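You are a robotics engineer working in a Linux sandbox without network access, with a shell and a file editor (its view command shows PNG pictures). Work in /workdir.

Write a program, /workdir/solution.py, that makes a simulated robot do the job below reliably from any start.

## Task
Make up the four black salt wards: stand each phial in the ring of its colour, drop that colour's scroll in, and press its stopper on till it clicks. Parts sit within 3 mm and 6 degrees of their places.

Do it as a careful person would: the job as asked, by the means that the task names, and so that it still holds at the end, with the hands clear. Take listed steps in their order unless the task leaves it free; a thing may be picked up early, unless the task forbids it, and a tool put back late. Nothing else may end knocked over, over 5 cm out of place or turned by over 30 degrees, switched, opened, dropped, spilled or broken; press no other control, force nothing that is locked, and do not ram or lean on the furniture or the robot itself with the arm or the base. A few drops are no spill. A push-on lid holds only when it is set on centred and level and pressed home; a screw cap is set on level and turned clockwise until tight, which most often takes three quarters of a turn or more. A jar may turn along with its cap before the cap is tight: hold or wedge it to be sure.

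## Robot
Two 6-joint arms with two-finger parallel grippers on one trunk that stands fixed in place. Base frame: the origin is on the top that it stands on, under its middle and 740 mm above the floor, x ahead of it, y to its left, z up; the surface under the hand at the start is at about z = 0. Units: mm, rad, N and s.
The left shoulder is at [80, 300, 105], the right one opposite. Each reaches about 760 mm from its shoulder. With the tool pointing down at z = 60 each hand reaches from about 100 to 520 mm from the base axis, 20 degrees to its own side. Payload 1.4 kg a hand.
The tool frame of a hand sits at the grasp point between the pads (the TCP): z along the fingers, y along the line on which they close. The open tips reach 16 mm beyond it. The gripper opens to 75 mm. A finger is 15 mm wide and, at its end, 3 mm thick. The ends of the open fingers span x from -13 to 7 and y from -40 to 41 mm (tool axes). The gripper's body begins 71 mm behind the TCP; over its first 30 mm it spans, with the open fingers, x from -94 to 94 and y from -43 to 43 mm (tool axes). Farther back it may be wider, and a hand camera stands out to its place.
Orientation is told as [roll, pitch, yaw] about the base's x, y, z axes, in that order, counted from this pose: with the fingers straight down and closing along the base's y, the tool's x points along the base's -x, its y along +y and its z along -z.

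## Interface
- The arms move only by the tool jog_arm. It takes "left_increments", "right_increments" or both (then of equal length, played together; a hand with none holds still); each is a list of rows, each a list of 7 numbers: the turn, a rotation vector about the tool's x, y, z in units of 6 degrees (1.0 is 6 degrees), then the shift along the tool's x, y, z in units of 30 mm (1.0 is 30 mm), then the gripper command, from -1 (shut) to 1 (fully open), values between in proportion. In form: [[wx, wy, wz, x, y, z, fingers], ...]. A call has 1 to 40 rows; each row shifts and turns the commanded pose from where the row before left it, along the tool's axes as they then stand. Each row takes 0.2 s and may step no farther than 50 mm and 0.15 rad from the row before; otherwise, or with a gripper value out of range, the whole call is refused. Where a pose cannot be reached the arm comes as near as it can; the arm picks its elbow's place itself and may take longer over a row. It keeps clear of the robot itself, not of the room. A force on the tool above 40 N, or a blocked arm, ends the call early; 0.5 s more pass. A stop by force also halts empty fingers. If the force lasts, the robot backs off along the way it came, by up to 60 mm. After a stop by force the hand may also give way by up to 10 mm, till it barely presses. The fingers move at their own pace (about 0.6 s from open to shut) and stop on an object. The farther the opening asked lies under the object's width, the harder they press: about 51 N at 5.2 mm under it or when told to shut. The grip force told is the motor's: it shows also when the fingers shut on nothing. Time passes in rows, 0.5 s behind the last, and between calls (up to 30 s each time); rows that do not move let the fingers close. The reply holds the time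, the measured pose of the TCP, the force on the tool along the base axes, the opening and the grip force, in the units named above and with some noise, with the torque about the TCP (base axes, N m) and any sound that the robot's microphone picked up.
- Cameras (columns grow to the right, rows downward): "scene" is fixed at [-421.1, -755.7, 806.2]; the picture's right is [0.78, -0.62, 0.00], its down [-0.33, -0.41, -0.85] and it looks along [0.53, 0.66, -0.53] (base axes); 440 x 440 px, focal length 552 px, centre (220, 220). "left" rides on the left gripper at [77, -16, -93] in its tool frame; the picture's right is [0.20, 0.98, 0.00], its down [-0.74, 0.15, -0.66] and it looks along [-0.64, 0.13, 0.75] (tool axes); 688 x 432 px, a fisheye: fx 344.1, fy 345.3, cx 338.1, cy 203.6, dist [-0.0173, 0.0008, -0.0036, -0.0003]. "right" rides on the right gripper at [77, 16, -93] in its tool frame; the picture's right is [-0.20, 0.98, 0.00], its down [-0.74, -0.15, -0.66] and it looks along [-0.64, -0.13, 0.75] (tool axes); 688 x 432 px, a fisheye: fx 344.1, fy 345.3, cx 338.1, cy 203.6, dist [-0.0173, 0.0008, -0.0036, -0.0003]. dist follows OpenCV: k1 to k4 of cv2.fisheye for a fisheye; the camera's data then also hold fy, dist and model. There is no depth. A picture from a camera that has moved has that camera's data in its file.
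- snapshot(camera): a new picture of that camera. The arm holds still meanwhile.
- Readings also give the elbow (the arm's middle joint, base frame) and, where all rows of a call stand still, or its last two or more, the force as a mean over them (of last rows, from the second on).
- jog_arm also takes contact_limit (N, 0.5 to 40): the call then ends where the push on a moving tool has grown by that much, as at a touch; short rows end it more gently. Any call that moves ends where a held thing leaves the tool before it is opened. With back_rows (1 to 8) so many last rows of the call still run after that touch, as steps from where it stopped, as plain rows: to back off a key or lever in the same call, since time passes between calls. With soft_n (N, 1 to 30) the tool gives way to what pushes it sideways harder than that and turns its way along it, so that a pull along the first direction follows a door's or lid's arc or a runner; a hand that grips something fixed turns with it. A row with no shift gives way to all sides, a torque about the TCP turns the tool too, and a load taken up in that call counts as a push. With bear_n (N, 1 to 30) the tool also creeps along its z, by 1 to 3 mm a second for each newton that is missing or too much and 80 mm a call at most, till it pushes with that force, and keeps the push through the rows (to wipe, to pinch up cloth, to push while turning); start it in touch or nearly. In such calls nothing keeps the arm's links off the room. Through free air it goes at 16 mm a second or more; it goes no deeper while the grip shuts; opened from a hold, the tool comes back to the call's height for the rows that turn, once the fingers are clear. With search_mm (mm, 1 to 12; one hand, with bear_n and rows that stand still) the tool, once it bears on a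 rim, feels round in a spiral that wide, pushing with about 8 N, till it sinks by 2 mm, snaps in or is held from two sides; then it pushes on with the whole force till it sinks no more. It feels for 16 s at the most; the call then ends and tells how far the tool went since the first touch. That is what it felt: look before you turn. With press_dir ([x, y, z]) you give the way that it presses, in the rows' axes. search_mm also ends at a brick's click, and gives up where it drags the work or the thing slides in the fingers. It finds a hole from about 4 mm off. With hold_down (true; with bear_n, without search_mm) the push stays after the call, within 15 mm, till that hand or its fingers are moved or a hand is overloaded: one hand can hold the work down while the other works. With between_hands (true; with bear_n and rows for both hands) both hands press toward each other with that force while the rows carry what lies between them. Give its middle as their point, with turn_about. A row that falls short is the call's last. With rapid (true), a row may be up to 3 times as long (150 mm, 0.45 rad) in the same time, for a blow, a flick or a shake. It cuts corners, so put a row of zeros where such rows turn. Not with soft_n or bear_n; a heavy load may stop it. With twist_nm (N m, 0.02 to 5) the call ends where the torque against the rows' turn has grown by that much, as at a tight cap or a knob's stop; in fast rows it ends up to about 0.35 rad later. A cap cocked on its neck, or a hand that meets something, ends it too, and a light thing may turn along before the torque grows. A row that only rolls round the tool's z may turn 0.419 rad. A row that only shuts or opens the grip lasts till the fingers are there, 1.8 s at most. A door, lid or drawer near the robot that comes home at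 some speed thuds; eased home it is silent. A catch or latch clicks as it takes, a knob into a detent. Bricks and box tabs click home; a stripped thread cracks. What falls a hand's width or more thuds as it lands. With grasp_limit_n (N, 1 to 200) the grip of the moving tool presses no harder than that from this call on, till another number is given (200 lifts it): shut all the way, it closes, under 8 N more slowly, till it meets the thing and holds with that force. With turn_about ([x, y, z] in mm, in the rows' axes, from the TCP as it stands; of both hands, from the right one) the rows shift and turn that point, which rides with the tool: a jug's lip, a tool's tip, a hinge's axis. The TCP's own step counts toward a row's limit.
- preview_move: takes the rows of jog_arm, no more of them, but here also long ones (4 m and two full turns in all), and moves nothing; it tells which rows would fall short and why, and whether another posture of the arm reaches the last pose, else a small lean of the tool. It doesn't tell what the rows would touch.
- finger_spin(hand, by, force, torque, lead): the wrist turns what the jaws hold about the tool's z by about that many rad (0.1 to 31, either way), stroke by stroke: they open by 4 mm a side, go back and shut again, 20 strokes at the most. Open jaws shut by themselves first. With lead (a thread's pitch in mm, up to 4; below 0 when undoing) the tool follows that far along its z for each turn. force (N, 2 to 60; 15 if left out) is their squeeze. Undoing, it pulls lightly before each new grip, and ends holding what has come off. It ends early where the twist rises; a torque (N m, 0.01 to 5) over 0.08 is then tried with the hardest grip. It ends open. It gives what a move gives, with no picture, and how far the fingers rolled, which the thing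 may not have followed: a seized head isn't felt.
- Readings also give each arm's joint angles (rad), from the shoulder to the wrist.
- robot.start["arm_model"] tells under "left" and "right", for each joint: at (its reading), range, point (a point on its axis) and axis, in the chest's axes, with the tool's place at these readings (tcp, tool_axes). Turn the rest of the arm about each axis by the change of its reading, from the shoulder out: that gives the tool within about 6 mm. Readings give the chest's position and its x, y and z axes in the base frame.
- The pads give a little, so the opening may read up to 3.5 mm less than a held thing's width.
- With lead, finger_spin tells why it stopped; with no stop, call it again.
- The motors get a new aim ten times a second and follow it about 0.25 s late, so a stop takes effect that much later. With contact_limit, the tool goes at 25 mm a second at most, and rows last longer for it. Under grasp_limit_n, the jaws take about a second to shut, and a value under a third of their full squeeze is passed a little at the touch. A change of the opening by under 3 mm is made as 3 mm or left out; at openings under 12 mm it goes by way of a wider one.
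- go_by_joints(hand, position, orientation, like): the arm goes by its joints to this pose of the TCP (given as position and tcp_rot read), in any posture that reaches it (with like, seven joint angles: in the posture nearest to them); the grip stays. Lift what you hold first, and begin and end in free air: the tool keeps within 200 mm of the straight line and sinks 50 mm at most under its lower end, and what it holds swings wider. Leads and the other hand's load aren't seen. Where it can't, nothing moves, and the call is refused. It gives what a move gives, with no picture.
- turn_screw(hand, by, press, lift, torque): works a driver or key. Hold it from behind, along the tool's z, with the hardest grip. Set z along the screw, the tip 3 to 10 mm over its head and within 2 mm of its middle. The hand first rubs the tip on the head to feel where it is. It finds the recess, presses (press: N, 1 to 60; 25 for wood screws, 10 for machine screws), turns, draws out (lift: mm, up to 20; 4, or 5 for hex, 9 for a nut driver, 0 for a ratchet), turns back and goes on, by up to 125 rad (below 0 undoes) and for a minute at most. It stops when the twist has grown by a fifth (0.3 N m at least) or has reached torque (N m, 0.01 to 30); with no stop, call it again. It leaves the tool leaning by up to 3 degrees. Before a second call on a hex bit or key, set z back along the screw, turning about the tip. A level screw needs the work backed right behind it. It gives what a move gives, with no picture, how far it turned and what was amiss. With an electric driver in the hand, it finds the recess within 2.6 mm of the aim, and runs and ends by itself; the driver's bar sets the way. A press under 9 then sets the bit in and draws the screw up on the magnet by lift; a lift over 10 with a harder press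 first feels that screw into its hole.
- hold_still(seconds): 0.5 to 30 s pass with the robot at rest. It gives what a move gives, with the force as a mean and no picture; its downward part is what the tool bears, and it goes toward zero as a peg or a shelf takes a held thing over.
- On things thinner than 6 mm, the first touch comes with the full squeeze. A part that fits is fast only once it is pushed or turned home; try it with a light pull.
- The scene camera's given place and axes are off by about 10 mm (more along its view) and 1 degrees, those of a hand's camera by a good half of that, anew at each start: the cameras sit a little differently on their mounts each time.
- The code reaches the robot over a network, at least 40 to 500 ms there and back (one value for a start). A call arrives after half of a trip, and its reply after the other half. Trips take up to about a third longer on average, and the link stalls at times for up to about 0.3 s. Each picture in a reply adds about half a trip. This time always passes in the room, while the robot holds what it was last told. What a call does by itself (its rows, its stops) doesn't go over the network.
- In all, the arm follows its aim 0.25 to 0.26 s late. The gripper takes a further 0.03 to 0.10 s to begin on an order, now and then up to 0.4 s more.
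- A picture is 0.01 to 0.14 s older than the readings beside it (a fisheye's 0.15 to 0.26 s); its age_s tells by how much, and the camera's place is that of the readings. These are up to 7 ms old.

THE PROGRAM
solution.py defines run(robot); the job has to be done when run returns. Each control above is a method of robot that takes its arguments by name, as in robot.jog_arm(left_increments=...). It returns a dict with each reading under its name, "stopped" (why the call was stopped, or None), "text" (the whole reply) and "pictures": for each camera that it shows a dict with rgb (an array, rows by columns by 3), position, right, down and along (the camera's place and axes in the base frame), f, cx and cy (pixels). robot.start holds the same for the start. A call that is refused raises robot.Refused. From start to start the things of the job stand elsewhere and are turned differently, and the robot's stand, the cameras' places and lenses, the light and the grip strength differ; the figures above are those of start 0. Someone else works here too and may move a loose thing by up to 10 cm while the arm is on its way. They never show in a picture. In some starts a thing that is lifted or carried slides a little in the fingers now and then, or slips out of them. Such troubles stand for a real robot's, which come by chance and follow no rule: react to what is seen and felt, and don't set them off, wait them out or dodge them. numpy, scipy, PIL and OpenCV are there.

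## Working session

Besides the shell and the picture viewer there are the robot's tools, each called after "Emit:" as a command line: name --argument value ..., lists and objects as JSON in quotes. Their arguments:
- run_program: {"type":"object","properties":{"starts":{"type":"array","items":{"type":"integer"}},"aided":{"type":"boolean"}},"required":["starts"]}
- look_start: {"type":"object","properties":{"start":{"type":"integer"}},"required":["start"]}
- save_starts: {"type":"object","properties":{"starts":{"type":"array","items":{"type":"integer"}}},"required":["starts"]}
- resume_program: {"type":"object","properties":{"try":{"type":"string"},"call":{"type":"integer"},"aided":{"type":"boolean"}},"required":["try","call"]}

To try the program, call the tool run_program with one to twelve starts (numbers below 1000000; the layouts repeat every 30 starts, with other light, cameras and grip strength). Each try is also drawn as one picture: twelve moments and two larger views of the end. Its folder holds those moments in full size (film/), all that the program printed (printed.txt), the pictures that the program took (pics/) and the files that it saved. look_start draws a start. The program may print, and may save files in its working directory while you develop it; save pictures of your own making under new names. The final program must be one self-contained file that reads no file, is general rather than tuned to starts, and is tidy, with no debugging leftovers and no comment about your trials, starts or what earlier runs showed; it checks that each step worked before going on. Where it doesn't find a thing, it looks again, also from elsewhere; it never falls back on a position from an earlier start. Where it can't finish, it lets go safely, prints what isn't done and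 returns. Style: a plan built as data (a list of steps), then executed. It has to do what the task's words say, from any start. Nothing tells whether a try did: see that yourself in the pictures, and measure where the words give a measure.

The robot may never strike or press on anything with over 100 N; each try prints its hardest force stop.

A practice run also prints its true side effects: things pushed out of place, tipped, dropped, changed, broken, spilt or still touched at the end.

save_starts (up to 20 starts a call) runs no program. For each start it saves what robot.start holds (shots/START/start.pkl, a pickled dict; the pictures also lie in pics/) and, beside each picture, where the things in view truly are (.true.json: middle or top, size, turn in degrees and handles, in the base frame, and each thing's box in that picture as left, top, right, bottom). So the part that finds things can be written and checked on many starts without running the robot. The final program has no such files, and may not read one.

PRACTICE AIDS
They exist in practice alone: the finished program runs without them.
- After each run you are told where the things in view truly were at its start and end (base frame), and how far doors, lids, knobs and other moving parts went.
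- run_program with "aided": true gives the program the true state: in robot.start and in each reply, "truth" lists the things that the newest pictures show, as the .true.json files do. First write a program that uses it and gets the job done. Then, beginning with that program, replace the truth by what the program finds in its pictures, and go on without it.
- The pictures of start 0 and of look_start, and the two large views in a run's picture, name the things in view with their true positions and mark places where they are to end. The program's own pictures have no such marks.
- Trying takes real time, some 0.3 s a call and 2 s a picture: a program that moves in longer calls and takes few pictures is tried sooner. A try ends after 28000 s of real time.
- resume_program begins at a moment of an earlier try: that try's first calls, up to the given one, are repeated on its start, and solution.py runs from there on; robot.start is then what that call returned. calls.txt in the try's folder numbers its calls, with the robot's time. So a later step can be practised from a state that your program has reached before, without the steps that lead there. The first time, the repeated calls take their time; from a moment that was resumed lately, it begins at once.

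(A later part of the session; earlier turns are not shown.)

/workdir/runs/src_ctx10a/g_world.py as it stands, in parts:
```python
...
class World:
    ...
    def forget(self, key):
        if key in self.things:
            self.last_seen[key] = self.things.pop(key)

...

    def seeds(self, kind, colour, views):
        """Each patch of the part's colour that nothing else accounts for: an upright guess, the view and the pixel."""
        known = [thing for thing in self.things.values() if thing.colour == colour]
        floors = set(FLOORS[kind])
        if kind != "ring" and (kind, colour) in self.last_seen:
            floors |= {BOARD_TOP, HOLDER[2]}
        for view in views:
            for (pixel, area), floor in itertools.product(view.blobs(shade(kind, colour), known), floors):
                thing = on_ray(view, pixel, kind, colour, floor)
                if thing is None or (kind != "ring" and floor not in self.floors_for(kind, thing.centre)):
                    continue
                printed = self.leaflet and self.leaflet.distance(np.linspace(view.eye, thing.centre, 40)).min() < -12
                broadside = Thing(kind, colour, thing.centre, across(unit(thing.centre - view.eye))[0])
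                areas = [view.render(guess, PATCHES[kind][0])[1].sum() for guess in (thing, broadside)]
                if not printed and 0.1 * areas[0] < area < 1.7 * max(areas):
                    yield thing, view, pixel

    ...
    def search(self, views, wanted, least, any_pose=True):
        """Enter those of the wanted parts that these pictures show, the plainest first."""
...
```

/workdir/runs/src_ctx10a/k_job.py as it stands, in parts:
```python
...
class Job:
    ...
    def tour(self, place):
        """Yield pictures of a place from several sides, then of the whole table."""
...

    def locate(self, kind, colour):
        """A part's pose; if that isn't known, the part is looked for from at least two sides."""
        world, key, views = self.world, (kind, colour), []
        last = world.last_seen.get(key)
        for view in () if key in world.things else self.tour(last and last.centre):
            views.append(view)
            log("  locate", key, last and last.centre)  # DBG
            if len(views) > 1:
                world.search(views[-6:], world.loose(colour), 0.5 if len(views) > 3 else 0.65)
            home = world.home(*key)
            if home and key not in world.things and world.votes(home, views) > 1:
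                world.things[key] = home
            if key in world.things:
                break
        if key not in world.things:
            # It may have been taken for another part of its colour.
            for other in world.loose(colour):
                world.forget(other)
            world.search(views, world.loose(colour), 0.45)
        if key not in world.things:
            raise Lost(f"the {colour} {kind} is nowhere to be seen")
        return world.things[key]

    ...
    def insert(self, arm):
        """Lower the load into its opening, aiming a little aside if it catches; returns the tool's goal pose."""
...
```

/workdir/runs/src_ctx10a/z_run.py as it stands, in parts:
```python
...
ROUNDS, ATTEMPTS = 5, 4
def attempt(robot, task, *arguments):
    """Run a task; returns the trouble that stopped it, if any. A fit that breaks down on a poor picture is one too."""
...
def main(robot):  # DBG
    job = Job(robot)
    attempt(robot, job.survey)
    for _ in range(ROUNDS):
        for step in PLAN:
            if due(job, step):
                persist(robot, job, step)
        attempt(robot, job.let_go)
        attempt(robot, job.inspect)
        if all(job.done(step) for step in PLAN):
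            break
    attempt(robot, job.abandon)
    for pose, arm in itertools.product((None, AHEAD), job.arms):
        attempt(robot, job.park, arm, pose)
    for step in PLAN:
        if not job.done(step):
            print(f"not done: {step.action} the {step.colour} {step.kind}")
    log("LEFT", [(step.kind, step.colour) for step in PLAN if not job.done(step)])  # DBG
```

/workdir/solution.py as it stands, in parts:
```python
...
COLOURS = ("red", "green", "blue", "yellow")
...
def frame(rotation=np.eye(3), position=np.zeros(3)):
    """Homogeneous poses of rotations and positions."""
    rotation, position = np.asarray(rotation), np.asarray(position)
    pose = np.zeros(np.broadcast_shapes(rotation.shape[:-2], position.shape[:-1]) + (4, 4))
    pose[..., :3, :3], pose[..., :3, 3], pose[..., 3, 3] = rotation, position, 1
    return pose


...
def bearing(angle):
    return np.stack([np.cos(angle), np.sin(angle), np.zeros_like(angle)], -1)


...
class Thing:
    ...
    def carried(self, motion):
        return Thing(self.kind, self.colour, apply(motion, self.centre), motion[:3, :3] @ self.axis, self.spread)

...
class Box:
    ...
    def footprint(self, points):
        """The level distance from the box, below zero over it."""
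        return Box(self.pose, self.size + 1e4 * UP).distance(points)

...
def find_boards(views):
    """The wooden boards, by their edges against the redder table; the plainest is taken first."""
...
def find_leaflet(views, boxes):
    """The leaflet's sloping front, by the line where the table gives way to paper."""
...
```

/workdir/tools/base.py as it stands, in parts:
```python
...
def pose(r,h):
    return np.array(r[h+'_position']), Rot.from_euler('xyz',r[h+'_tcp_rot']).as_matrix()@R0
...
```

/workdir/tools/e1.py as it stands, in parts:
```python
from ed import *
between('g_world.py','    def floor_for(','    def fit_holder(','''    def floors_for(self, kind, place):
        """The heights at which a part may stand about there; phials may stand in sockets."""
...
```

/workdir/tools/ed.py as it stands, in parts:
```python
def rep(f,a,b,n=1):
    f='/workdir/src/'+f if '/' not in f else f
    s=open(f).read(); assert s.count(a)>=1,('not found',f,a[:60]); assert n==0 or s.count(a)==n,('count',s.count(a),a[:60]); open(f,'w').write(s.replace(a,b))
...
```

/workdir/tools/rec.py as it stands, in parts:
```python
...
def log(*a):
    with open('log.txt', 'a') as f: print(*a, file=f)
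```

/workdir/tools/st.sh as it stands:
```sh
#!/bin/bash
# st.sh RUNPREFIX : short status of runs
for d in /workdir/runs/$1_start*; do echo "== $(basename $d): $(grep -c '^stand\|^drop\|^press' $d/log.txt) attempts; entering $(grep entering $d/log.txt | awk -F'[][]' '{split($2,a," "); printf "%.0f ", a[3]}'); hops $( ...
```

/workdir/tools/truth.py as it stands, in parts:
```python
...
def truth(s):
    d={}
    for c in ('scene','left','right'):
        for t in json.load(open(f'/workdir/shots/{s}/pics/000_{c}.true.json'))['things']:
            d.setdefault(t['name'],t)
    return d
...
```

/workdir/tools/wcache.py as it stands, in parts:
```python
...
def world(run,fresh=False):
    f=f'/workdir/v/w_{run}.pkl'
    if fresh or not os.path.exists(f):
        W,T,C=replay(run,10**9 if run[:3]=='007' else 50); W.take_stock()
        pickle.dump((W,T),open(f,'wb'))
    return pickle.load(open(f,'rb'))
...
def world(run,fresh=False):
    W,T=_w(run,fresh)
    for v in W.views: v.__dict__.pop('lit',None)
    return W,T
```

Emit:
run_program --starts '[144,134,137,132,43,34,35,47]' --aided true

```text
start 144: the program ran to its end; ended at 662 s after 331 calls; force stops 0; side effects: none; picture: runs/026_start144/film.png
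truly, at the start (base frame, mm): soapstone holder middle [346.0, 121.0, 16.0], turned 5.0 degrees; green phial middle [387.0, 429.0, 54.0], turned -91.0 degrees; green scroll middle [500.0, -268.0, 36.0], turned 164.0 degrees; yellow phial middle [255.0, 430.0, 54.0], turned -91.0 degrees; yellow scroll middle [555.0, -173.0, 36.0], turned 99.0 degrees; red phial middle [452.0, 338.0, 54.0], turned -91.0 degrees; red scroll middle [158.0, -94.0, 18.0], turned -151.0 degrees; blue phial middle [320.0, 339.0, 54.0], turned -91.0 degrees; blue scroll middle [361.0, -62.0, 18.0], turned -12.0 degrees; green stopper middle [398.0, -53.0, 12.0], turned -175.0 degrees; yellow stopper middle [551.0, -268.0, 30.0], turned -97.0 degrees; red stopper middle [394.0, -246.0, 30.0], turned -136.0 degrees; blue stopper middle [267.0, -235.0, 13.0], turned -93.0 degrees; stopper board middle [434.0, -246.0, 9.0], turned -90.0 degrees; phial board middle [355.0, 389.0, 9.0], turned -91.0 degrees; ward set leaflet middle [622.0, 123.0, 133.0], turned -89.0 degrees
truly, at the end (base frame, mm): soapstone holder middle [346.0, 121.0, 16.0], turned 5.0 degrees; green phial middle [265.0, 114.0, 60.0], turned -157.0 degrees; green scroll middle [265.0, 116.0, 80.0], turned -130.0 degrees; yellow phial middle [319.0, 119.0, 60.0], turned -145.0 degrees; yellow scroll middle [319.0, 119.0, 80.0], turned 147.0 degrees; red phial middle [373.0, 123.0, 60.0], turned -121.0 degrees; red scroll middle [372.0, 121.0, 80.0], turned -109.0 degrees; blue phial middle [427.0, 127.0, 60.0], turned -129.0 degrees; blue scroll middle [425.0, 125.0, 80.0], turned -25.0 degrees; green stopper middle [265.0, 114.0, 113.0], turned -146.0 degrees; yellow stopper middle [319.0, 119.0, 113.0], turned -43.0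 degrees; red stopper middle [373.0, 123.0, 113.0], turned -94.0 degrees; blue stopper middle [427.0, 127.0, 113.0], turned -28.0 degrees; phial board middle [355.0, 389.0, 9.0], turned -91.0 degrees; purple t-shirt middle [190.0, -490.0, 26.0], its own corners (two of the hem, then the upper outer ends) [[102.0, -443.0, 2.0], [218.0, -561.0, 2.0], [237.0, -539.0, 16.0], [168.0, -416.0, 1.0]], the middle of its top edge [297.0, -554.0, 8.0], 20% lying open; stopper board middle [434.0, -246.0, 9.0], turned -90.0 degrees

start 134: the program ran to its end; ended at 677 s after 394 calls; force stops 0; side effects: none; picture: runs/026_start134/film.png
truly, at the start (base frame, mm): soapstone holder middle [369.0, 148.0, 16.0], turned -16.0 degrees; green phial middle [382.0, 442.0, 54.0], turned -98.0 degrees; green scroll middle [493.0, -59.0, 18.0], turned 176.0 degrees; yellow phial middle [251.0, 460.0, 54.0], turned -98.0 degrees; yellow scroll middle [381.0, -78.0, 8.0], turned 179.0 degrees; red phial middle [436.0, 344.0, 54.0], turned -98.0 degrees; red scroll middle [160.0, -85.0, 18.0], turned -99.0 degrees; blue phial middle [305.0, 362.0, 54.0], turned -98.0 degrees; blue scroll middle [415.0, -280.0, 18.0], turned 30.0 degrees; green stopper middle [316.0, -151.0, 30.0], turned -29.0 degrees; yellow stopper middle [356.0, -38.0, 12.0], turned 107.0 degrees; red stopper middle [494.0, -162.0, 30.0], turned 24.0 degrees; phial board middle [345.0, 407.0, 9.0], turned -98.0 degrees; stopper board middle [350.0, -175.0, 9.0], turned -91.0 degrees; ward set leaflet middle [617.0, 116.0, 133.0], turned -90.0 degrees; purple t-shirt middle [190.0, -490.0, 26.0], its own corners (two of the hem, then the upper outer ends) [[102.0, -443.0, 2.0], [218.0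, -561.0, 2.0], [237.0, -539.0, 16.0], [168.0, -416.0, 1.0]], the middle of its top edge [297.0, -554.0, 8.0], 20% lying open
truly, at the end (base frame, mm): soapstone holder middle [369.0, 148.0, 16.0], turned -16.0 degrees; green phial middle [291.0, 170.0, 60.0], turned -151.0 degrees; green scroll middle [289.0, 171.0, 80.0], turned -177.0 degrees; yellow phial middle [344.0, 156.0, 60.0], turned -163.0 degrees; yellow scroll middle [342.0, 156.0, 80.0], turned -143.0 degrees; red phial middle [395.0, 141.0, 60.0], turned -133.0 degrees; red scroll middle [394.0, 139.0, 80.0], turned -52.0 degrees; blue phial middle [447.0, 126.0, 60.0], turned -92.0 degrees; blue scroll middle [445.0, 126.0, 80.0], turned 95.0 degrees; green stopper middle [291.0, 170.0, 113.0], turned 1.0 degrees; yellow stopper middle [344.0, 156.0, 113.0], turned 130.0 degrees; red stopper middle [395.0, 141.0, 113.0], turned 54.0 degrees; blue stopper middle [447.0, 126.0, 113.0], turned -52.0 degrees; purple t-shirt middle [190.0, -490.0, 26.0], its own corners (two of the hem, then the upper outer ends) [[102.0, -443.0, 2.0], [218.0, -561.0, 2.0], [237.0, -539.0, 16.0], [168.0, -416.0, 1.0]], the middle of its top edge [297.0, -554.0, 8.0], 20% lying open; phial board middle [345.0, 407.0, 9.0], turned -98.0 degrees; stopper board middle [350.0, -175.0, 9.0], turned -91.0 degrees

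start 137: the program ran to its end; ended at 758 s after 369 calls; force stops 0; side effects: none; picture: runs/026_start137/film.png
truly, at the start (base frame, mm): soapstone holder middle [328.0, -29.0, 16.0], turned -164.0 degrees; green phial middle [342.0, 231.0, 54.0], turned -90.0 degrees; green scroll middle [272.0, -475.0, 8.0], turned -7.0 degrees; yellow phial middle [210.0, 231.0, 54.0], turned -90.0 degrees; yellow scroll middle [306.0, -389.0, 36.0], turned 108.0 degrees; red phial middle [408.0, 141.0, 54.0], turned -90.0 degrees; red scroll middle [228.0, -244.0, 18.0], turned -41.0 degrees; blue phial middle [276.0, 141.0, 54.0], turned -90.0 degrees; blue scroll middle [265.0, -375.0, 36.0], turned -103.0 degrees; green stopper middle [333.0, -287.0, 13.0], turned 28.0 degrees; yellow stopper middle [405.0, -290.0, 13.0], turned 175.0 degrees; red stopper middle [232.0, -466.0, 12.0], turned 7.0 degrees; blue stopper middle [121.0, -450.0, 12.0], turned 116.0 degrees; phial board middle [310.0, 191.0, 9.0], turned -90.0 degrees; stopper board middle [296.0, -380.0, 9.0], turned -97.0 degrees; ward set leaflet middle [577.0, -86.0, 133.0], turned -89.0 degrees
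truly, at the end (base frame, mm): soapstone holder middle [328.0, -29.0, 16.0], turned -164.0 degrees; green phial middle [406.0, -7.0, 60.0], turned -118.0 degrees; green scroll middle [404.0, -9.0, 80.0], turned -166.0 degrees; yellow phial middle [354.0, -22.0, 60.0], turned -31.0 degrees; yellow scroll middle [355.0, -23.0, 80.0], turned 179.0 degrees; red phial middle [302.0, -37.0, 60.0], turned -124.0 degrees; red scroll middle [301.0, -38.0, 80.0], turned -65.0 degrees; blue phial middle [250.0, -52.0, 60.0], turned -114.0 degrees; blue scroll middle [251.0, -53.0, 80.0], turned -2.0 degrees; green stopper middle [406.0, -7.0, 113.0], turned 48.0 degrees; yellow stopper middle [354.0, -22.0, 113.0], turned -178.0 degrees; red stopper middle [302.0, -37.0, 113.0], turned 140.0 degrees; blue stopper middle [250.0, -52.0, 113.0], turned -70.0 degrees; stopper board middle [296.0, -380.0, 9.0], turned -97.0 degrees; phial board middle [310.0, 191.0, 9.0], turned -90.0 degrees; ward set leaflet middle [577.0, -86.0, 133.0], turned -89.0 degrees
setback: the right arm stopped short: stopped in row 13 (right hand): the held thing left the tool; the commanded pose is now the measured one

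start 132: the program ran to its end; ended at 549 s after 329 calls; force stops 0; side effects: none; picture: runs/026_start132/film.png
truly, at the start (base frame, mm): soapstone holder middle [388.0, -162.0, 16.0], turned 83.0 degrees; green phial middle [374.0, 170.0, 54.0], turned -86.0 degrees; green scroll middle [421.0, -506.0, 36.0], turned -34.0 degrees; yellow phial middle [243.0, 162.0, 54.0], turned -86.0 degrees; yellow scroll middle [439.0, -466.0, 36.0], turned -80.0 degrees; red phial middle [446.0, 84.0, 54.0], turned -86.0 degrees; red scroll middle [206.0, -361.0, 18.0], turned -144.0 degrees; blue phial middle [314.0, 76.0, 54.0], turned -86.0 degrees; blue scroll middle [420.0, -349.0, 18.0], turned 135.0 degrees; green stopper middle [395.0, -570.0, 12.0], turned 78.0 degrees; yellow stopper middle [308.0, -364.0, 12.0], turned -56.0 degrees; red stopper middle [460.0, -556.0, 13.0], turned -3.0 degrees; blue stopper middle [196.0, -558.0, 12.0], turned -84.0 degrees; phial board middle [345.0, 128.0, 9.0], turned -86.0 degrees; stopper board middle [360.0, -459.0, 9.0], turned -90.0 degrees; purple t-shirt middle [190.0, -790.0, 26.0], its own corners (two of the hem, then the upper outer ends) [[102.0, -743.0, 2.0], [218.0, -861.0, 2.0], [237.0, -839.0, 16.0], [168.0, -716.0, 1.0]], the middle of its top edge [297.0, -854.0, 8.0], 20% lying open
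truly, at the end (base frame, mm): soapstone holder middle [388.0, -162.0, 16.0], turned 83.0 degrees; green phial middle [379.0, -242.0, 60.0], turned -162.0 degrees; green scroll middle [379.0, -240.0, 80.0], turned 62.0 degrees; yellow phial middle [386.0, -188.0, 60.0], turned -128.0 degrees; yellow scroll middle [386.0, -187.0, 80.0], turned -38.0 degrees; red phial middle [392.0, -135.0, 60.0], turned -117.0 degrees; red scroll middle [393.0, -133.0, 80.0], turned -156.0 degrees; blue phial middle [398.0, -81.0, 60.0], turned -86.0 degrees; blue scroll middle [398.0, -80.0, 80.0], turned 177.0 degrees; green stopper middle [379.0, -242.0, 113.0], turned 120.0 degrees; yellow stopper middle [386.0, -188.0, 113.0], turned 46.0 degrees; red stopper middle [392.0, -135.0, 113.0], turned 54.0 degrees; blue stopper middle [398.0, -81.0, 113.0], turned 12.0 degrees; phial board middle [345.0, 128.0, 9.0], turned -86.0 degrees; stopper board middle [360.0, -459.0, 9.0], turned -90.0 degrees; ward set leaflet middle [617.0, -184.0, 133.0], turned -90.0 degrees
setback: the right arm stopped short: stopped in row 6 (right hand): the held thing left the tool; the commanded pose is now the measured one

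start 43: the program ran to its end; ended at 583 s after 337 calls; force stops 0; side effects: none; picture: runs/026_start43/film.png
truly, at the start (base frame, mm): soapstone holder middle [363.0, -166.0, 16.0], turned -75.0 degrees; green phial middle [386.0, 134.0, 54.0], turned -94.0 degrees; green scroll middle [313.0, -579.0, 18.0], turned 64.0 degrees; yellow phial middle [254.0, 143.0, 54.0], turned -94.0 degrees; yellow scroll middle [426.0, -309.0, 18.0], turned 34.0 degrees; red phial middle [445.0, 40.0, 54.0], turned -94.0 degrees; red scroll middle [215.0, -365.0, 36.0], turned 94.0 degrees; blue phial middle [314.0, 49.0, 54.0], turned -94.0 degrees; blue scroll middle [335.0, -450.0, 36.0], turned 105.0 degrees; green stopper middle [513.0, -387.0, 12.0], turned -53.0 degrees; yellow stopper middle [286.0, -418.0, 30.0], turned 177.0 degrees; red stopper middle [359.0, -501.0, 12.0], turned -11.0 degrees; blue stopper middle [184.0, -563.0, 12.0], turned -93.0 degrees; purple t-shirt middle [190.0, -790.0, 26.0], its own corners (two of the hem, then the upper outer ends) [[102.0, -743.0, 2.0], [218.0, -861.0, 2.0], [237.0, -839.0, 16.0], [168.0, -716.0, 1.0]], the middle of its top edge [297.0, -854.0, 8.0], 20% lying open; phial board middle [351.0, 96.0, 9.0], turned -94.0 degrees; stopper board middle [327.0, -414.0, 9.0], turned -79.0 degrees
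truly, at the end (base frame, mm): soapstone holder middle [363.0, -166.0, 16.0], turned -75.0 degrees; green phial middle [342.0, -87.0, 60.0], turned -127.0 degrees; green scroll middle [341.0, -89.0, 80.0], turned 148.0 degrees; yellow phial middle [356.0, -140.0, 60.0], turned -77.0 degrees; yellow scroll middle [354.0, -141.0, 80.0], turned 58.0 degrees; red phial middle [370.0, -192.0, 60.0], turned -112.0 degrees; red scroll middle [371.0, -191.0, 80.0], turned -172.0 degrees; blue phial middle [384.0, -244.0, 60.0], turned -178.0 degrees; blue scroll middle [386.0, -244.0, 80.0], turned 147.0 degrees; green stopper middle [342.0, -87.0, 113.0], turned 132.0 degrees; yellow stopper middle [356.0, -140.0, 113.0], turned -135.0 degrees; red stopper middle [370.0, -192.0, 113.0], turned 79.0 degrees; blue stopper middle [384.0, -244.0, 113.0], turned -9.0 degrees; stopper board middle [327.0, -414.0, 9.0], turned -79.0 degrees; phial board middle [351.0, 96.0, 9.0], turned -94.0 degrees; ward set leaflet middle [627.0, -226.0, 133.0], turned -88.0 degrees

start 34: the program ran to its end; ended at 753 s after 376 calls; force stops 0; side effects: none; picture: runs/026_start34/film.png
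truly, at the start (base frame, mm): soapstone holder middle [345.0, 122.0, 16.0], turned -60.0 degrees; green phial middle [380.0, 455.0, 54.0], turned -86.0 degrees; green scroll middle [413.0, -192.0, 36.0], turned 116.0 degrees; yellow phial middle [248.0, 444.0, 54.0], turned -86.0 degrees; yellow scroll middle [485.0, -196.0, 18.0], turned -26.0 degrees; red phial middle [453.0, 370.0, 54.0], turned -86.0 degrees; red scroll middle [288.0, -30.0, 18.0], turned 119.0 degrees; blue phial middle [321.0, 360.0, 54.0], turned -86.0 degrees; blue scroll middle [393.0, -263.0, 8.0], turned -5.0 degrees; green stopper middle [349.0, -215.0, 30.0], turned -16.0 degrees; yellow stopper middle [505.0, -142.0, 13.0], turned 84.0 degrees; red stopper middle [455.0, -287.0, 12.0], turned -54.0 degrees; blue stopper middle [221.0, -167.0, 30.0], turned 77.0 degrees; phial board middle [351.0, 412.0, 9.0], turned -86.0 degrees; stopper board middle [335.0, -160.0, 9.0], turned -95.0 degrees; purple t-shirt middle [190.0, -490.0, 26.0], its own corners (two of the hem, then the upper outer ends) [[102.0, -443.0, 2.0], [218.0, -561.0, 2.0], [237.0, -539.0, 16.0], [168.0, -416.0, 1.0]], the middle of its top edge [297.0, -554.0, 8.0], 20% lying open
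truly, at the end (base frame, mm): soapstone holder middle [345.0, 122.0, 16.0], turned -60.0 degrees; green phial middle [304.0, 192.0, 60.0], turned -132.0 degrees; green scroll middle [304.0, 191.0, 80.0], turned 152.0 degrees; yellow phial middle [331.0, 145.0, 60.0], turned -158.0 degrees; yellow scroll middle [332.0, 147.0, 80.0], turned 22.0 degrees; red phial middle [359.0, 98.0, 60.0], turned -134.0 degrees; red scroll middle [358.0, 98.0, 80.0], turned 142.0 degrees; blue phial middle [386.0, 51.0, 60.0], turned -139.0 degrees; blue scroll middle [385.0, 53.0, 80.0], turned -177.0 degrees; green stopper middle [304.0, 192.0, 113.0], turned -22.0 degrees; yellow stopper middle [331.0, 145.0, 113.0], turned 165.0 degrees; red stopper middle [359.0, 98.0, 113.0], turned 0.0 degrees; blue stopper middle [386.0, 51.0, 113.0], turned 107.0 degrees; purple t-shirt middle [190.0, -490.0, 26.0], its own corners (two of the hem, then the upper outer ends) [[102.0, -443.0, 2.0], [218.0, -561.0, 2.0], [237.0, -539.0, 16.0], [168.0, -416.0, 1.0]], the middle of its top edge [297.0, -554.0, 8.0], 20% lying open; stopper board middle [335.0, -160.0, 9.0], turned -95.0 degrees; phial board middle [351.0, 412.0, 9.0], turned -86.0 degrees

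start 35: the program ran to its end; ended at 671 s after 370 calls; force stops 0; side effects: none; picture: runs/026_start35/film.png
truly, at the start (base frame, mm): soapstone holder middle [360.0, 72.0, 16.0], turned 50.0 degrees; green phial middle [373.0, 473.0, 54.0], turned -84.0 degrees; green scroll middle [418.0, -275.0, 18.0], turned -179.0 degrees; yellow phial middle [242.0, 459.0, 54.0], turned -84.0 degrees; yellow scroll middle [341.0, -141.0, 36.0], turned 77.0 degrees; red phial middle [448.0, 391.0, 54.0], turned -84.0 degrees; red scroll middle [259.0, -66.0, 36.0], turned 156.0 degrees; blue phial middle [317.0, 377.0, 54.0], turned -84.0 degrees; blue scroll middle [399.0, -192.0, 36.0], turned -84.0 degrees; green stopper middle [509.0, -124.0, 16.0], turned -101.0 degrees; yellow stopper middle [345.0, -268.0, 12.0], turned -112.0 degrees; red stopper middle [477.0, -271.0, 12.0], turned -54.0 degrees; blue stopper middle [270.0, -201.0, 30.0], turned -99.0 degrees; phial board middle [345.0, 430.0, 9.0], turned -84.0 degrees; stopper board middle [334.0, -146.0, 9.0], turned -94.0 degrees; purple t-shirt middle [190.0, -490.0, 26.0], its own corners (two of the hem, then the upper outer ends) [[102.0, -443.0, 2.0], [218.0, -561.0, 2.0], [237.0, -539.0, 16.0], [168.0, -416.0, 1.0]], the middle of its top edge [297.0, -554.0, 8.0], 20% lying open
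truly, at the end (base frame, mm): soapstone holder middle [360.0, 72.0, 16.0], turned 50.0 degrees; green phial middle [309.0, 9.0, 60.0], turned -168.0 degrees; green scroll middle [311.0, 9.0, 80.0], turned -130.0 degrees; yellow phial middle [343.0, 51.0, 60.0], turned -109.0 degrees; yellow scroll middle [343.0, 50.0, 80.0], turned 101.0 degrees; red phial middle [378.0, 92.0, 60.0], turned -127.0 degrees; red scroll middle [377.0, 93.0, 80.0], turned -174.0 degrees; blue phial middle [413.0, 133.0, 60.0], turned -96.0 degrees; blue scroll middle [412.0, 132.0, 80.0], turned -1.0 degrees; green stopper middle [309.0, 9.0, 113.0], turned -77.0 degrees; yellow stopper middle [343.0, 51.0, 113.0], turned -70.0 degrees; red stopper middle [378.0, 92.0, 113.0], turned -7.0 degrees; blue stopper middle [413.0, 133.0, 113.0], turned -39.0 degrees; purple t-shirt middle [190.0, -490.0, 26.0], its own corners (two of the hem, then the upper outer ends) [[102.0, -443.0, 2.0], [218.0, -561.0, 2.0], [237.0, -539.0, 16.0], [168.0, -416.0, 1.0]], the middle of its top edge [297.0, -554.0, 8.0], 20% lying open; phial board middle [345.0, 430.0, 9.0], turned -84.0 degrees; stopper board middle [334.0, -146.0, 9.0], turned -94.0 degrees

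start 47: the program ran to its end; ended at 627 s after 335 calls; force stops 0; side effects: none; picture: runs/026_start47/film.png
truly, at the start (base frame, mm): soapstone holder middle [328.0, -29.0, 16.0], turned -164.0 degrees; green phial middle [342.0, 231.0, 54.0], turned -90.0 degrees; green scroll middle [272.0, -475.0, 8.0], turned -7.0 degrees; yellow phial middle [210.0, 231.0, 54.0], turned -90.0 degrees; yellow scroll middle [306.0, -389.0, 36.0], turned 108.0 degrees; red phial middle [408.0, 141.0, 54.0], turned -90.0 degrees; red scroll middle [228.0, -244.0, 18.0], turned -41.0 degrees; blue phial middle [276.0, 141.0, 54.0], turned -90.0 degrees; blue scroll middle [265.0, -375.0, 36.0], turned -103.0 degrees; green stopper middle [333.0, -287.0, 13.0], turned 28.0 degrees; yellow stopper middle [405.0, -290.0, 13.0], turned 175.0 degrees; red stopper middle [232.0, -466.0, 12.0], turned 7.0 degrees; blue stopper middle [121.0, -450.0, 12.0], turned 116.0 degrees; phial board middle [310.0, 191.0, 9.0], turned -90.0 degrees; stopper board middle [296.0, -380.0, 9.0], turned -97.0 degrees; ward set leaflet middle [577.0, -86.0, 133.0], turned -89.0 degrees
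truly, at the end (base frame, mm): soapstone holder middle [328.0, -29.0, 16.0], turned -164.0 degrees; green phial middle [406.0, -7.0, 60.0], turned -121.0 degrees; green scroll middle [407.0, -7.0, 80.0], turned -163.0 degrees; yellow phial middle [354.0, -22.0, 60.0], turned -30.0 degrees; yellow scroll middle [352.0, -21.0, 80.0], turned 173.0 degrees; red phial middle [302.0, -37.0, 60.0], turned -120.0 degrees; red scroll middle [301.0, -35.0, 80.0], turned -63.0 degrees; blue phial middle [250.0, -52.0, 60.0], turned -115.0 degrees; blue scroll middle [251.0, -51.0, 80.0], turned -2.0 degrees; green stopper middle [406.0, -7.0, 113.0], turned 48.0 degrees; yellow stopper middle [354.0, -22.0, 113.0], turned 176.0 degrees; red stopper middle [302.0, -37.0, 113.0], turned 139.0 degrees; blue stopper middle [250.0, -52.0, 113.0], turned -70.0 degrees; stopper board middle [296.0, -380.0, 9.0], turned -97.0 degrees; phial board middle [310.0, 191.0, 9.0], turned -90.0 degrees; ward set leaflet middle [577.0, -86.0, 133.0], turned -89.0 degrees
```

```bash
cd /workdir && mv runs/sol025.py runs/sol026.py; tools/st.sh 026; grep -h TEXT runs/026_*/log.txt | grep -v snap | cut -c1-250 | head; ls runs/026_start144/film | head -20; ls runs/026_start144/pics | grep left.png | head -14 | tr '\n' ' '
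```

```text
== 026_start132: 13 attempts; entering -12 -8 -8 -8 -7 -6 -7 -8 -6 -6 -7 -6 ; hops 13; slid 2
176:  SETBACK the right arm stopped short: stopped in row 6 (right hand): the held thing left the tool; the commanded pose is now the measured one
LEFT []
== 026_start134: 12 attempts; entering -9 -7 -0 -1 -8 -7 -8 -8 -9 -8 -6 -7 -7 -7 ; hops 15; slid 3
LEFT []
== 026_start137: 13 attempts; entering -8 -10 -8 -10 -8 -6 -8 -10 -6 1 1 -7 -7 -7 ; hops 14; slid 3
395:  SETBACK the right arm stopped short: stopped in row 13 (right hand): the held thing left the tool; the commanded pose is now the measured one
LEFT []
== 026_start144: 12 attempts; entering -8 -8 -9 -8 -9 -10 -9 -10 -6 -6 -0 -6 -6 ; hops 12; slid 1
LEFT []
== 026_start34: 12 attempts; entering -0 -7 -8 -6 -9 -8 -8 -6 -9 -7 -6 -6 -6 ; hops 14; slid 4
LEFT []
== 026_start35: 12 attempts; entering -7 -7 -7 -8 -10 -10 -7 -9 -5 -7 -7 -6 ; hops 14; slid 2
LEFT []
== 026_start43: 12 attempts; entering -7 -9 -8 -7 -7 -8 -9 -8 -6 -6 -7 -6 ; hops 13; slid 5
LEFT []
== 026_start47: 12 attempts; entering -7 -9 -7 -8 -8 -7 -8 -11 -6 -6 -6 -6 ; hops 13; slid 2
LEFT []
   TEXT ['stopped in row 6 (right hand): the held thing left the tool; the commanded pose is now the measured one']
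   TEXT ['stopped in row 13 (right hand): the held thing left the tool; the commanded pose is now the measured one']
00_0s.png
01_27s.png
02_52s.png
03_113s.png
04_142s.png
05_177s.png
06_222s.png
07_275s.png
08_342s.png
09_451s.png
10_560s.png
11_662s.png
000_left.png 035_left.png 038_left.png 040_left.png 043_left.png 045_left.png 048_left.png 050_left.png 053_left.png 055_left.png 058_left.png 062_left.png 070_left.png 073_left.png 
```

View /workdir/runs/026_start144/film.png

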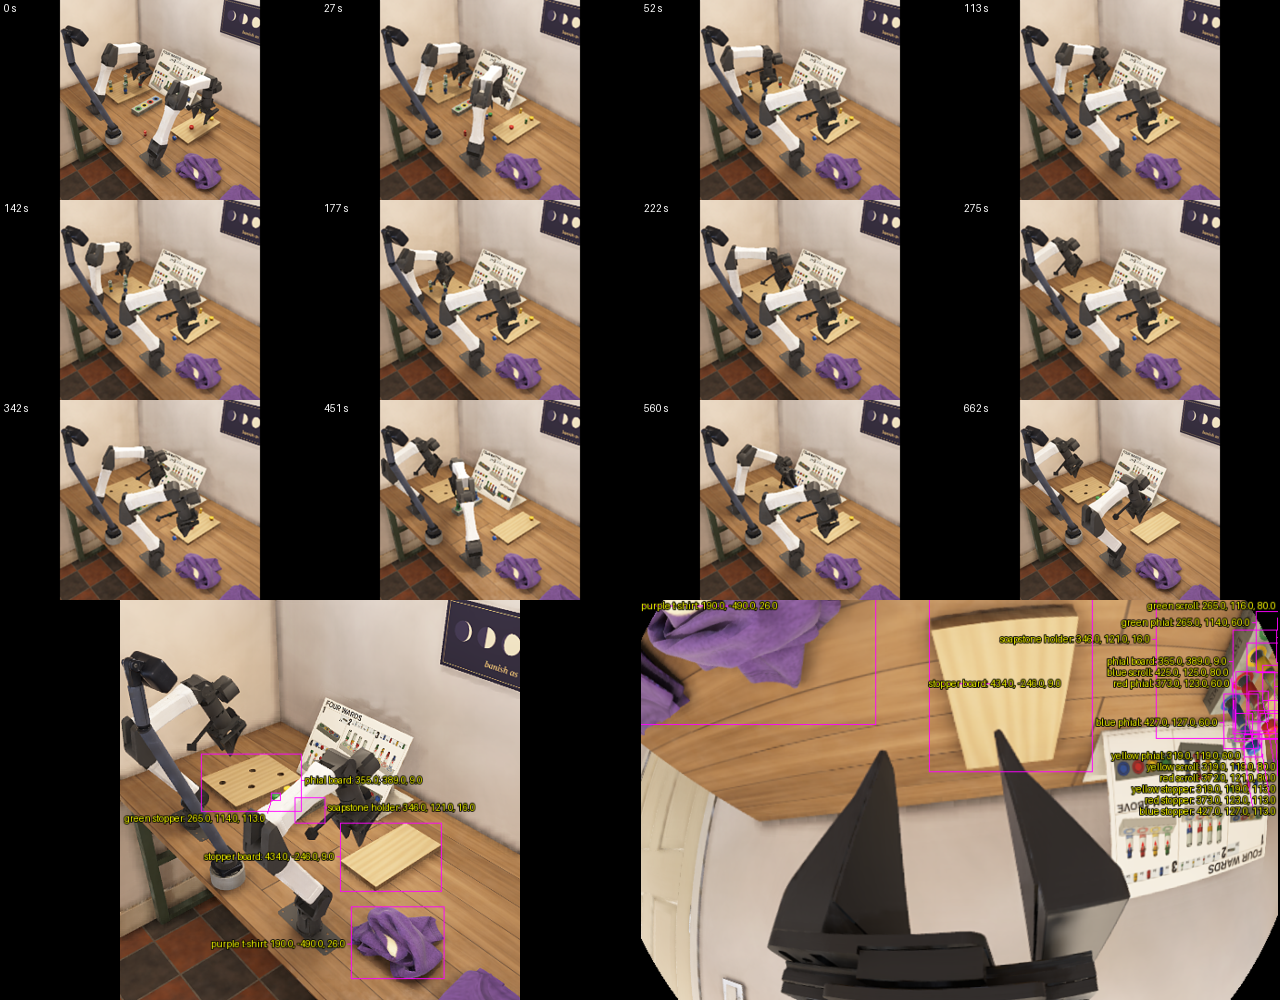

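```bash
cd /workdir && rm -f v/a.png && python3 -c "
import cv2
im=cv2.imread('runs/026_start144/pics/055_left.png')[::-1,::-1]
cv2.imwrite('v/a.png',cv2.resize(im,None,fx=2,fy=2,interpolation=cv2.INTER_CUBIC))"; grep -n -B12 -A3 "entering.* -\?[01]\.[0-9 ]*\] " runs/026_start134/log.txt runs/026_start137/log.txt -h | cut -c1-150 | head -120
```

```text
119-   route room 24.0 rows 16
120-   load (0, 0, 0) 0.72 0.94 [-0.2 -0.2 -0. ] 0.9
121-   view 40 bri:1 gsc:2 rph:1 [ 0.03 -0.03 -0.03 -0.04 -0.04 -0.03]
122-   aim [-13.9  -6.7  89. ] lean 18 [448.6 127.3  60. ]
123-   load (0, 0, 0) 0.69 0.94 [-0.  -0.  -0.1] 0.2
124-   view 41 rri:2 bri:5 gsc:2 rph:1 [ 0.03 -0.   -0.02 -0.03  0.02 -0.06]
125-   trust 3
126-   aim [-1.2  0.4 33.7] lean 18 [448.5 127.3  60.1]
127-      miss [ 0.1 -0.5  1.3]
128-      miss [ 1.4 -0.3 -0.2]
129-      miss [-1.3 -0.3 -3. ]
130-      miss [-0.  -0.1 -0.5]
131:   entering (0, 0) [-0.7 -0.1 -0.4] 3.9
132-   load (0, 0, 0) 0.71 0.93 [ 0.1  0.  -0. ] 0.2
133-   view 42 rri:2 bri:4 gsc:1 rph:1 [ 0.03  0.   -0.01 -0.05 -0.07 -0.03]
134-   aim [-0.1 -1.5 38.8] lean 18 [448.4 127.3  60.1]
135-      miss [-0.9  0.3 -1.7]
136-      miss [ 0.6 -0.2  2.5]
137-      miss [ 0.4 -0.6  1.7]
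138-      miss [ 0.2 -0.7 -3.3]
139-      miss [-0.  -0.6 -1.6]
140-      miss [ 0.7 -1.6  0.8]
141-      miss [-0.5 -1.2 -0.7]
142:   entering (0, 0) [ 0.5 -1.2 -0.9] 3.8
143-   load (0, 0, 0) 0.71 0.93 [-0.  0. -0.] 0.1
144-   view 43 rri:2 bri:4 gsc:1 rph:1 [ 0.05  0.01 -0.02 -0.05 -0.02 -0.05]
145-   aim [ 1.5  0.1 39.5] lean 18 [448.3 127.3  60.2]
--
321-   votes blue scroll 0.55 0.72 0.4
322-   votes yellow scroll 0.75 0.5 0.58
323-   votes yellow scroll 0.4 0.28 0.37
324-   route room 30.4 rows 21
325-   load (0, 0, 0) 0.78 0.92 [-0.   0.2 -0.2] 2.7
326-   view 81 gph:2 yph:1 gsc:3 rst:2 [ 0.04 -0.01 -0.    0.02 -0.03  0.  ]
327-   aim [ -8.2 -36.6  54. ] lean 50 [408.1  -6.8 116. ]
328-   load (0, 0, 0) 0.78 0.91 [0.  0.1 0. ] 2.5
329-   view 82 gph:2 yph:1 gsc:2 rst:1 [-0.01 -0.02 -0.01 -0.01  0.   -0.04]
330-   trust 3
331-   aim [-0.4 -0.4 22.5] lean 50 [408.1  -6.8 116. ]
332-      miss [ 0.3  0.7 -0.9]
333:   entering (0, 0) [5.4 1.3 1.4] 3.6
334-   load (0, 0, 0) 0.79 0.92 [ 0.   0.1 -0.1] 2.3
335-   view 83 gph:2 yph:2 gsc:10 ysc:2 rst:3 [-0.04 -0.03 -0.    0.02  0.02 -0.05]
336-   aim [-0.8 -0.6 21.1] lean 50 [408.1  -6.8 116. ]
337-      miss [ 0.7 -0.4  1.4]
338-      miss [-0.4  0.2  0.5]
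339:   entering (0, 0) [5.1 0.2 1.1] 1.8
340-   load (0, 0, 0) 0.79 0.91 [0.  0.1 0. ] 2.3
341-   view 84 gph:2 yph:2 gsc:12 rst:3 [-0.01 -0.01  0.01  0.02 -0.   -0.04]
342-   aim [ 0.4  0.1 22.7] lean 50 [408.1  -6.8 116. ]
```

View /workdir/v/a.png

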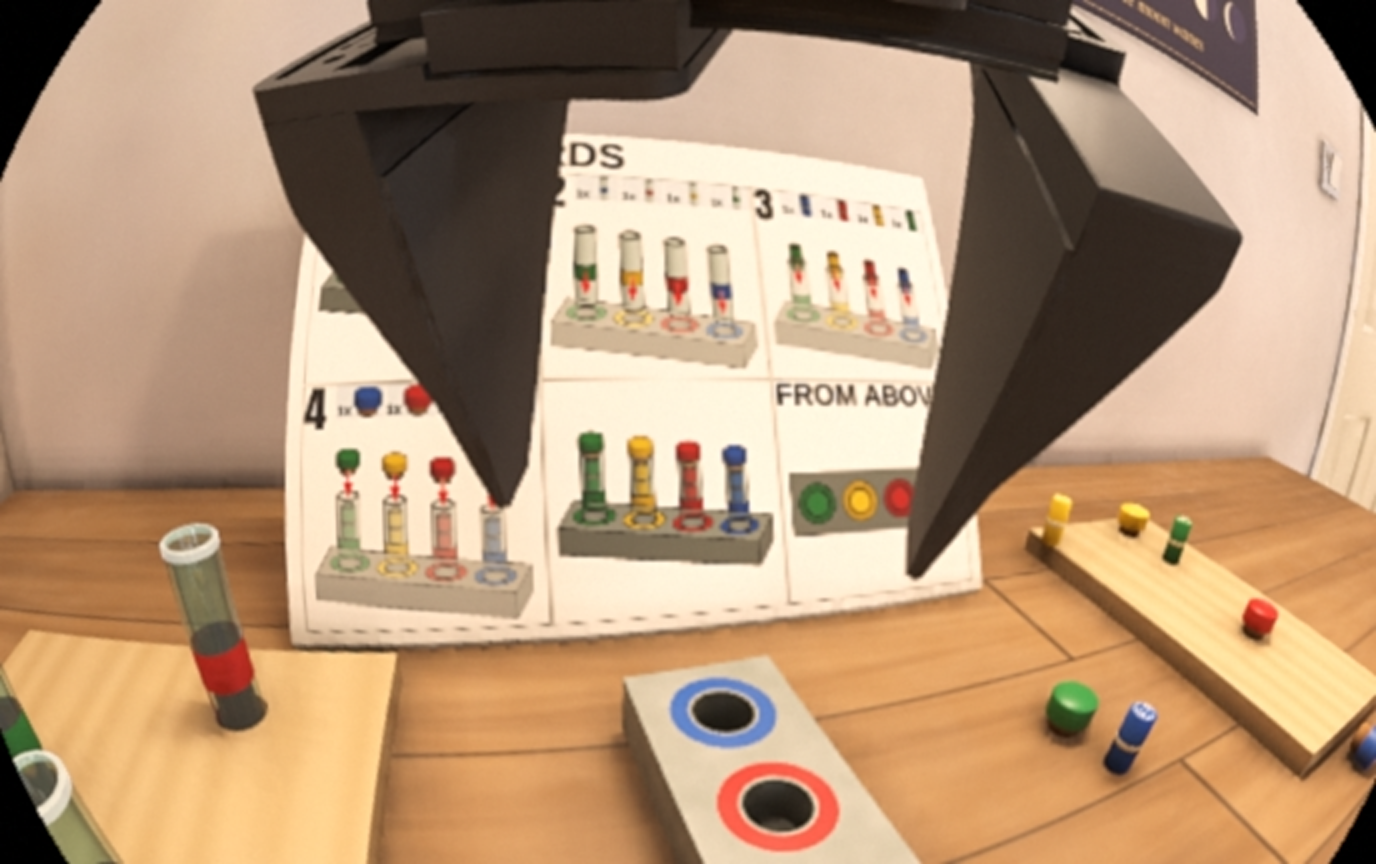

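```bash
cd /workdir/tools && python3 - <<'EOF'
from ed import *
rep('g_world.py','''    def seeds(self, kind, colour, views):''','''    def renew(self, views):
        """Find the boards, the leaflet and all loose parts anew, in fresh pictures of the whole table."""
        self.boxes |= find_boards(views)
        self.leaflet = find_leaflet(views, self.boxes.values()) or self.leaflet
        loose = set().union(*map(self.loose, COLOURS))
        for key in loose:
            self.forget(key)
        self.search(views, loose, 0.45)

    def seeds(self, kind, colour, views):''')
rep('k_job.py','''            # It may have been taken for another part of its colour.
            for other in world.loose(colour):
                world.forget(other)
            world.search(views, world.loose(colour), 0.45)
''','''            world.renew(views)
''')
rep('k_job.py','''    def locate(self, kind, colour):''','''    def review(self):
        self.world.renew(list(self.tour(None)))

    def locate(self, kind, colour):''')
rep('z_run.py','''    attempt(robot, job.survey)
    for _ in range(ROUNDS):
''','''    for number in range(ROUNDS):
        attempt(robot, job.review if number else job.survey)
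''')
EOF
cat > mis.py <<'EOF'
# test hook: after the survey, the believed stopper board (or phial board) and what stands on it are 85 mm off
_survey = Job.survey
def _mis(self):
    _survey(self); W = self.world
    rng = np.random.default_rng(int(abs(self.arms[0].robot.start['pictures']['scene']['position'][0]) * 10))
    name = ['stopper board', 'phial board', 'holder'][int(W.boxes['holder'].pose[1, 3] > 0) + int(W.boxes['holder'].pose[1, 3] > 100)]
    box = W.boxes[name]; m = frame(position=85 * bearing(rng.uniform(2.2, 4.5)))
    for key, t in list(W.things.items()):
        if box.footprint(t.centre) < 0: W.things[key] = t.carried(m)
    W.boxes[name] = Box(m @ box.pose, box.size); log('MISPLACED', name, m[:3, 3])
Job.survey = _mis
EOF
cd .. && python3 tools/build.py tools/rec.py tools/mis.py && cp solution.py runs/sol027.py; python3 -c "
import sys; sys.path.insert(0,'tools')
from truth import truth
print([(s,truth(s)['soapstone holder']['centre'][1]) for s in range(30)])"
```

```text
2211 lines
[(0, 138.0), (1, 66.0), (2, 128.0), (3, 29.0), (4, 122.0), (5, 72.0), (6, -98.0), (7, 102.0), (8, 117.0), (9, 142.0), (10, 54.0), (11, 134.0), (12, -162.0), (13, -166.0), (14, 148.0), (15, 113.0), (16, 87.0), (17, -29.0), (18, 61.0), (19, -16.0), (20, 113.0), (21, -145.0), (22, 85.0), (23, 15.0), (24, 121.0), (25, 71.0), (26, 40.0), (27, 83.0), (28, 107.0), (29, 107.0)]
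```

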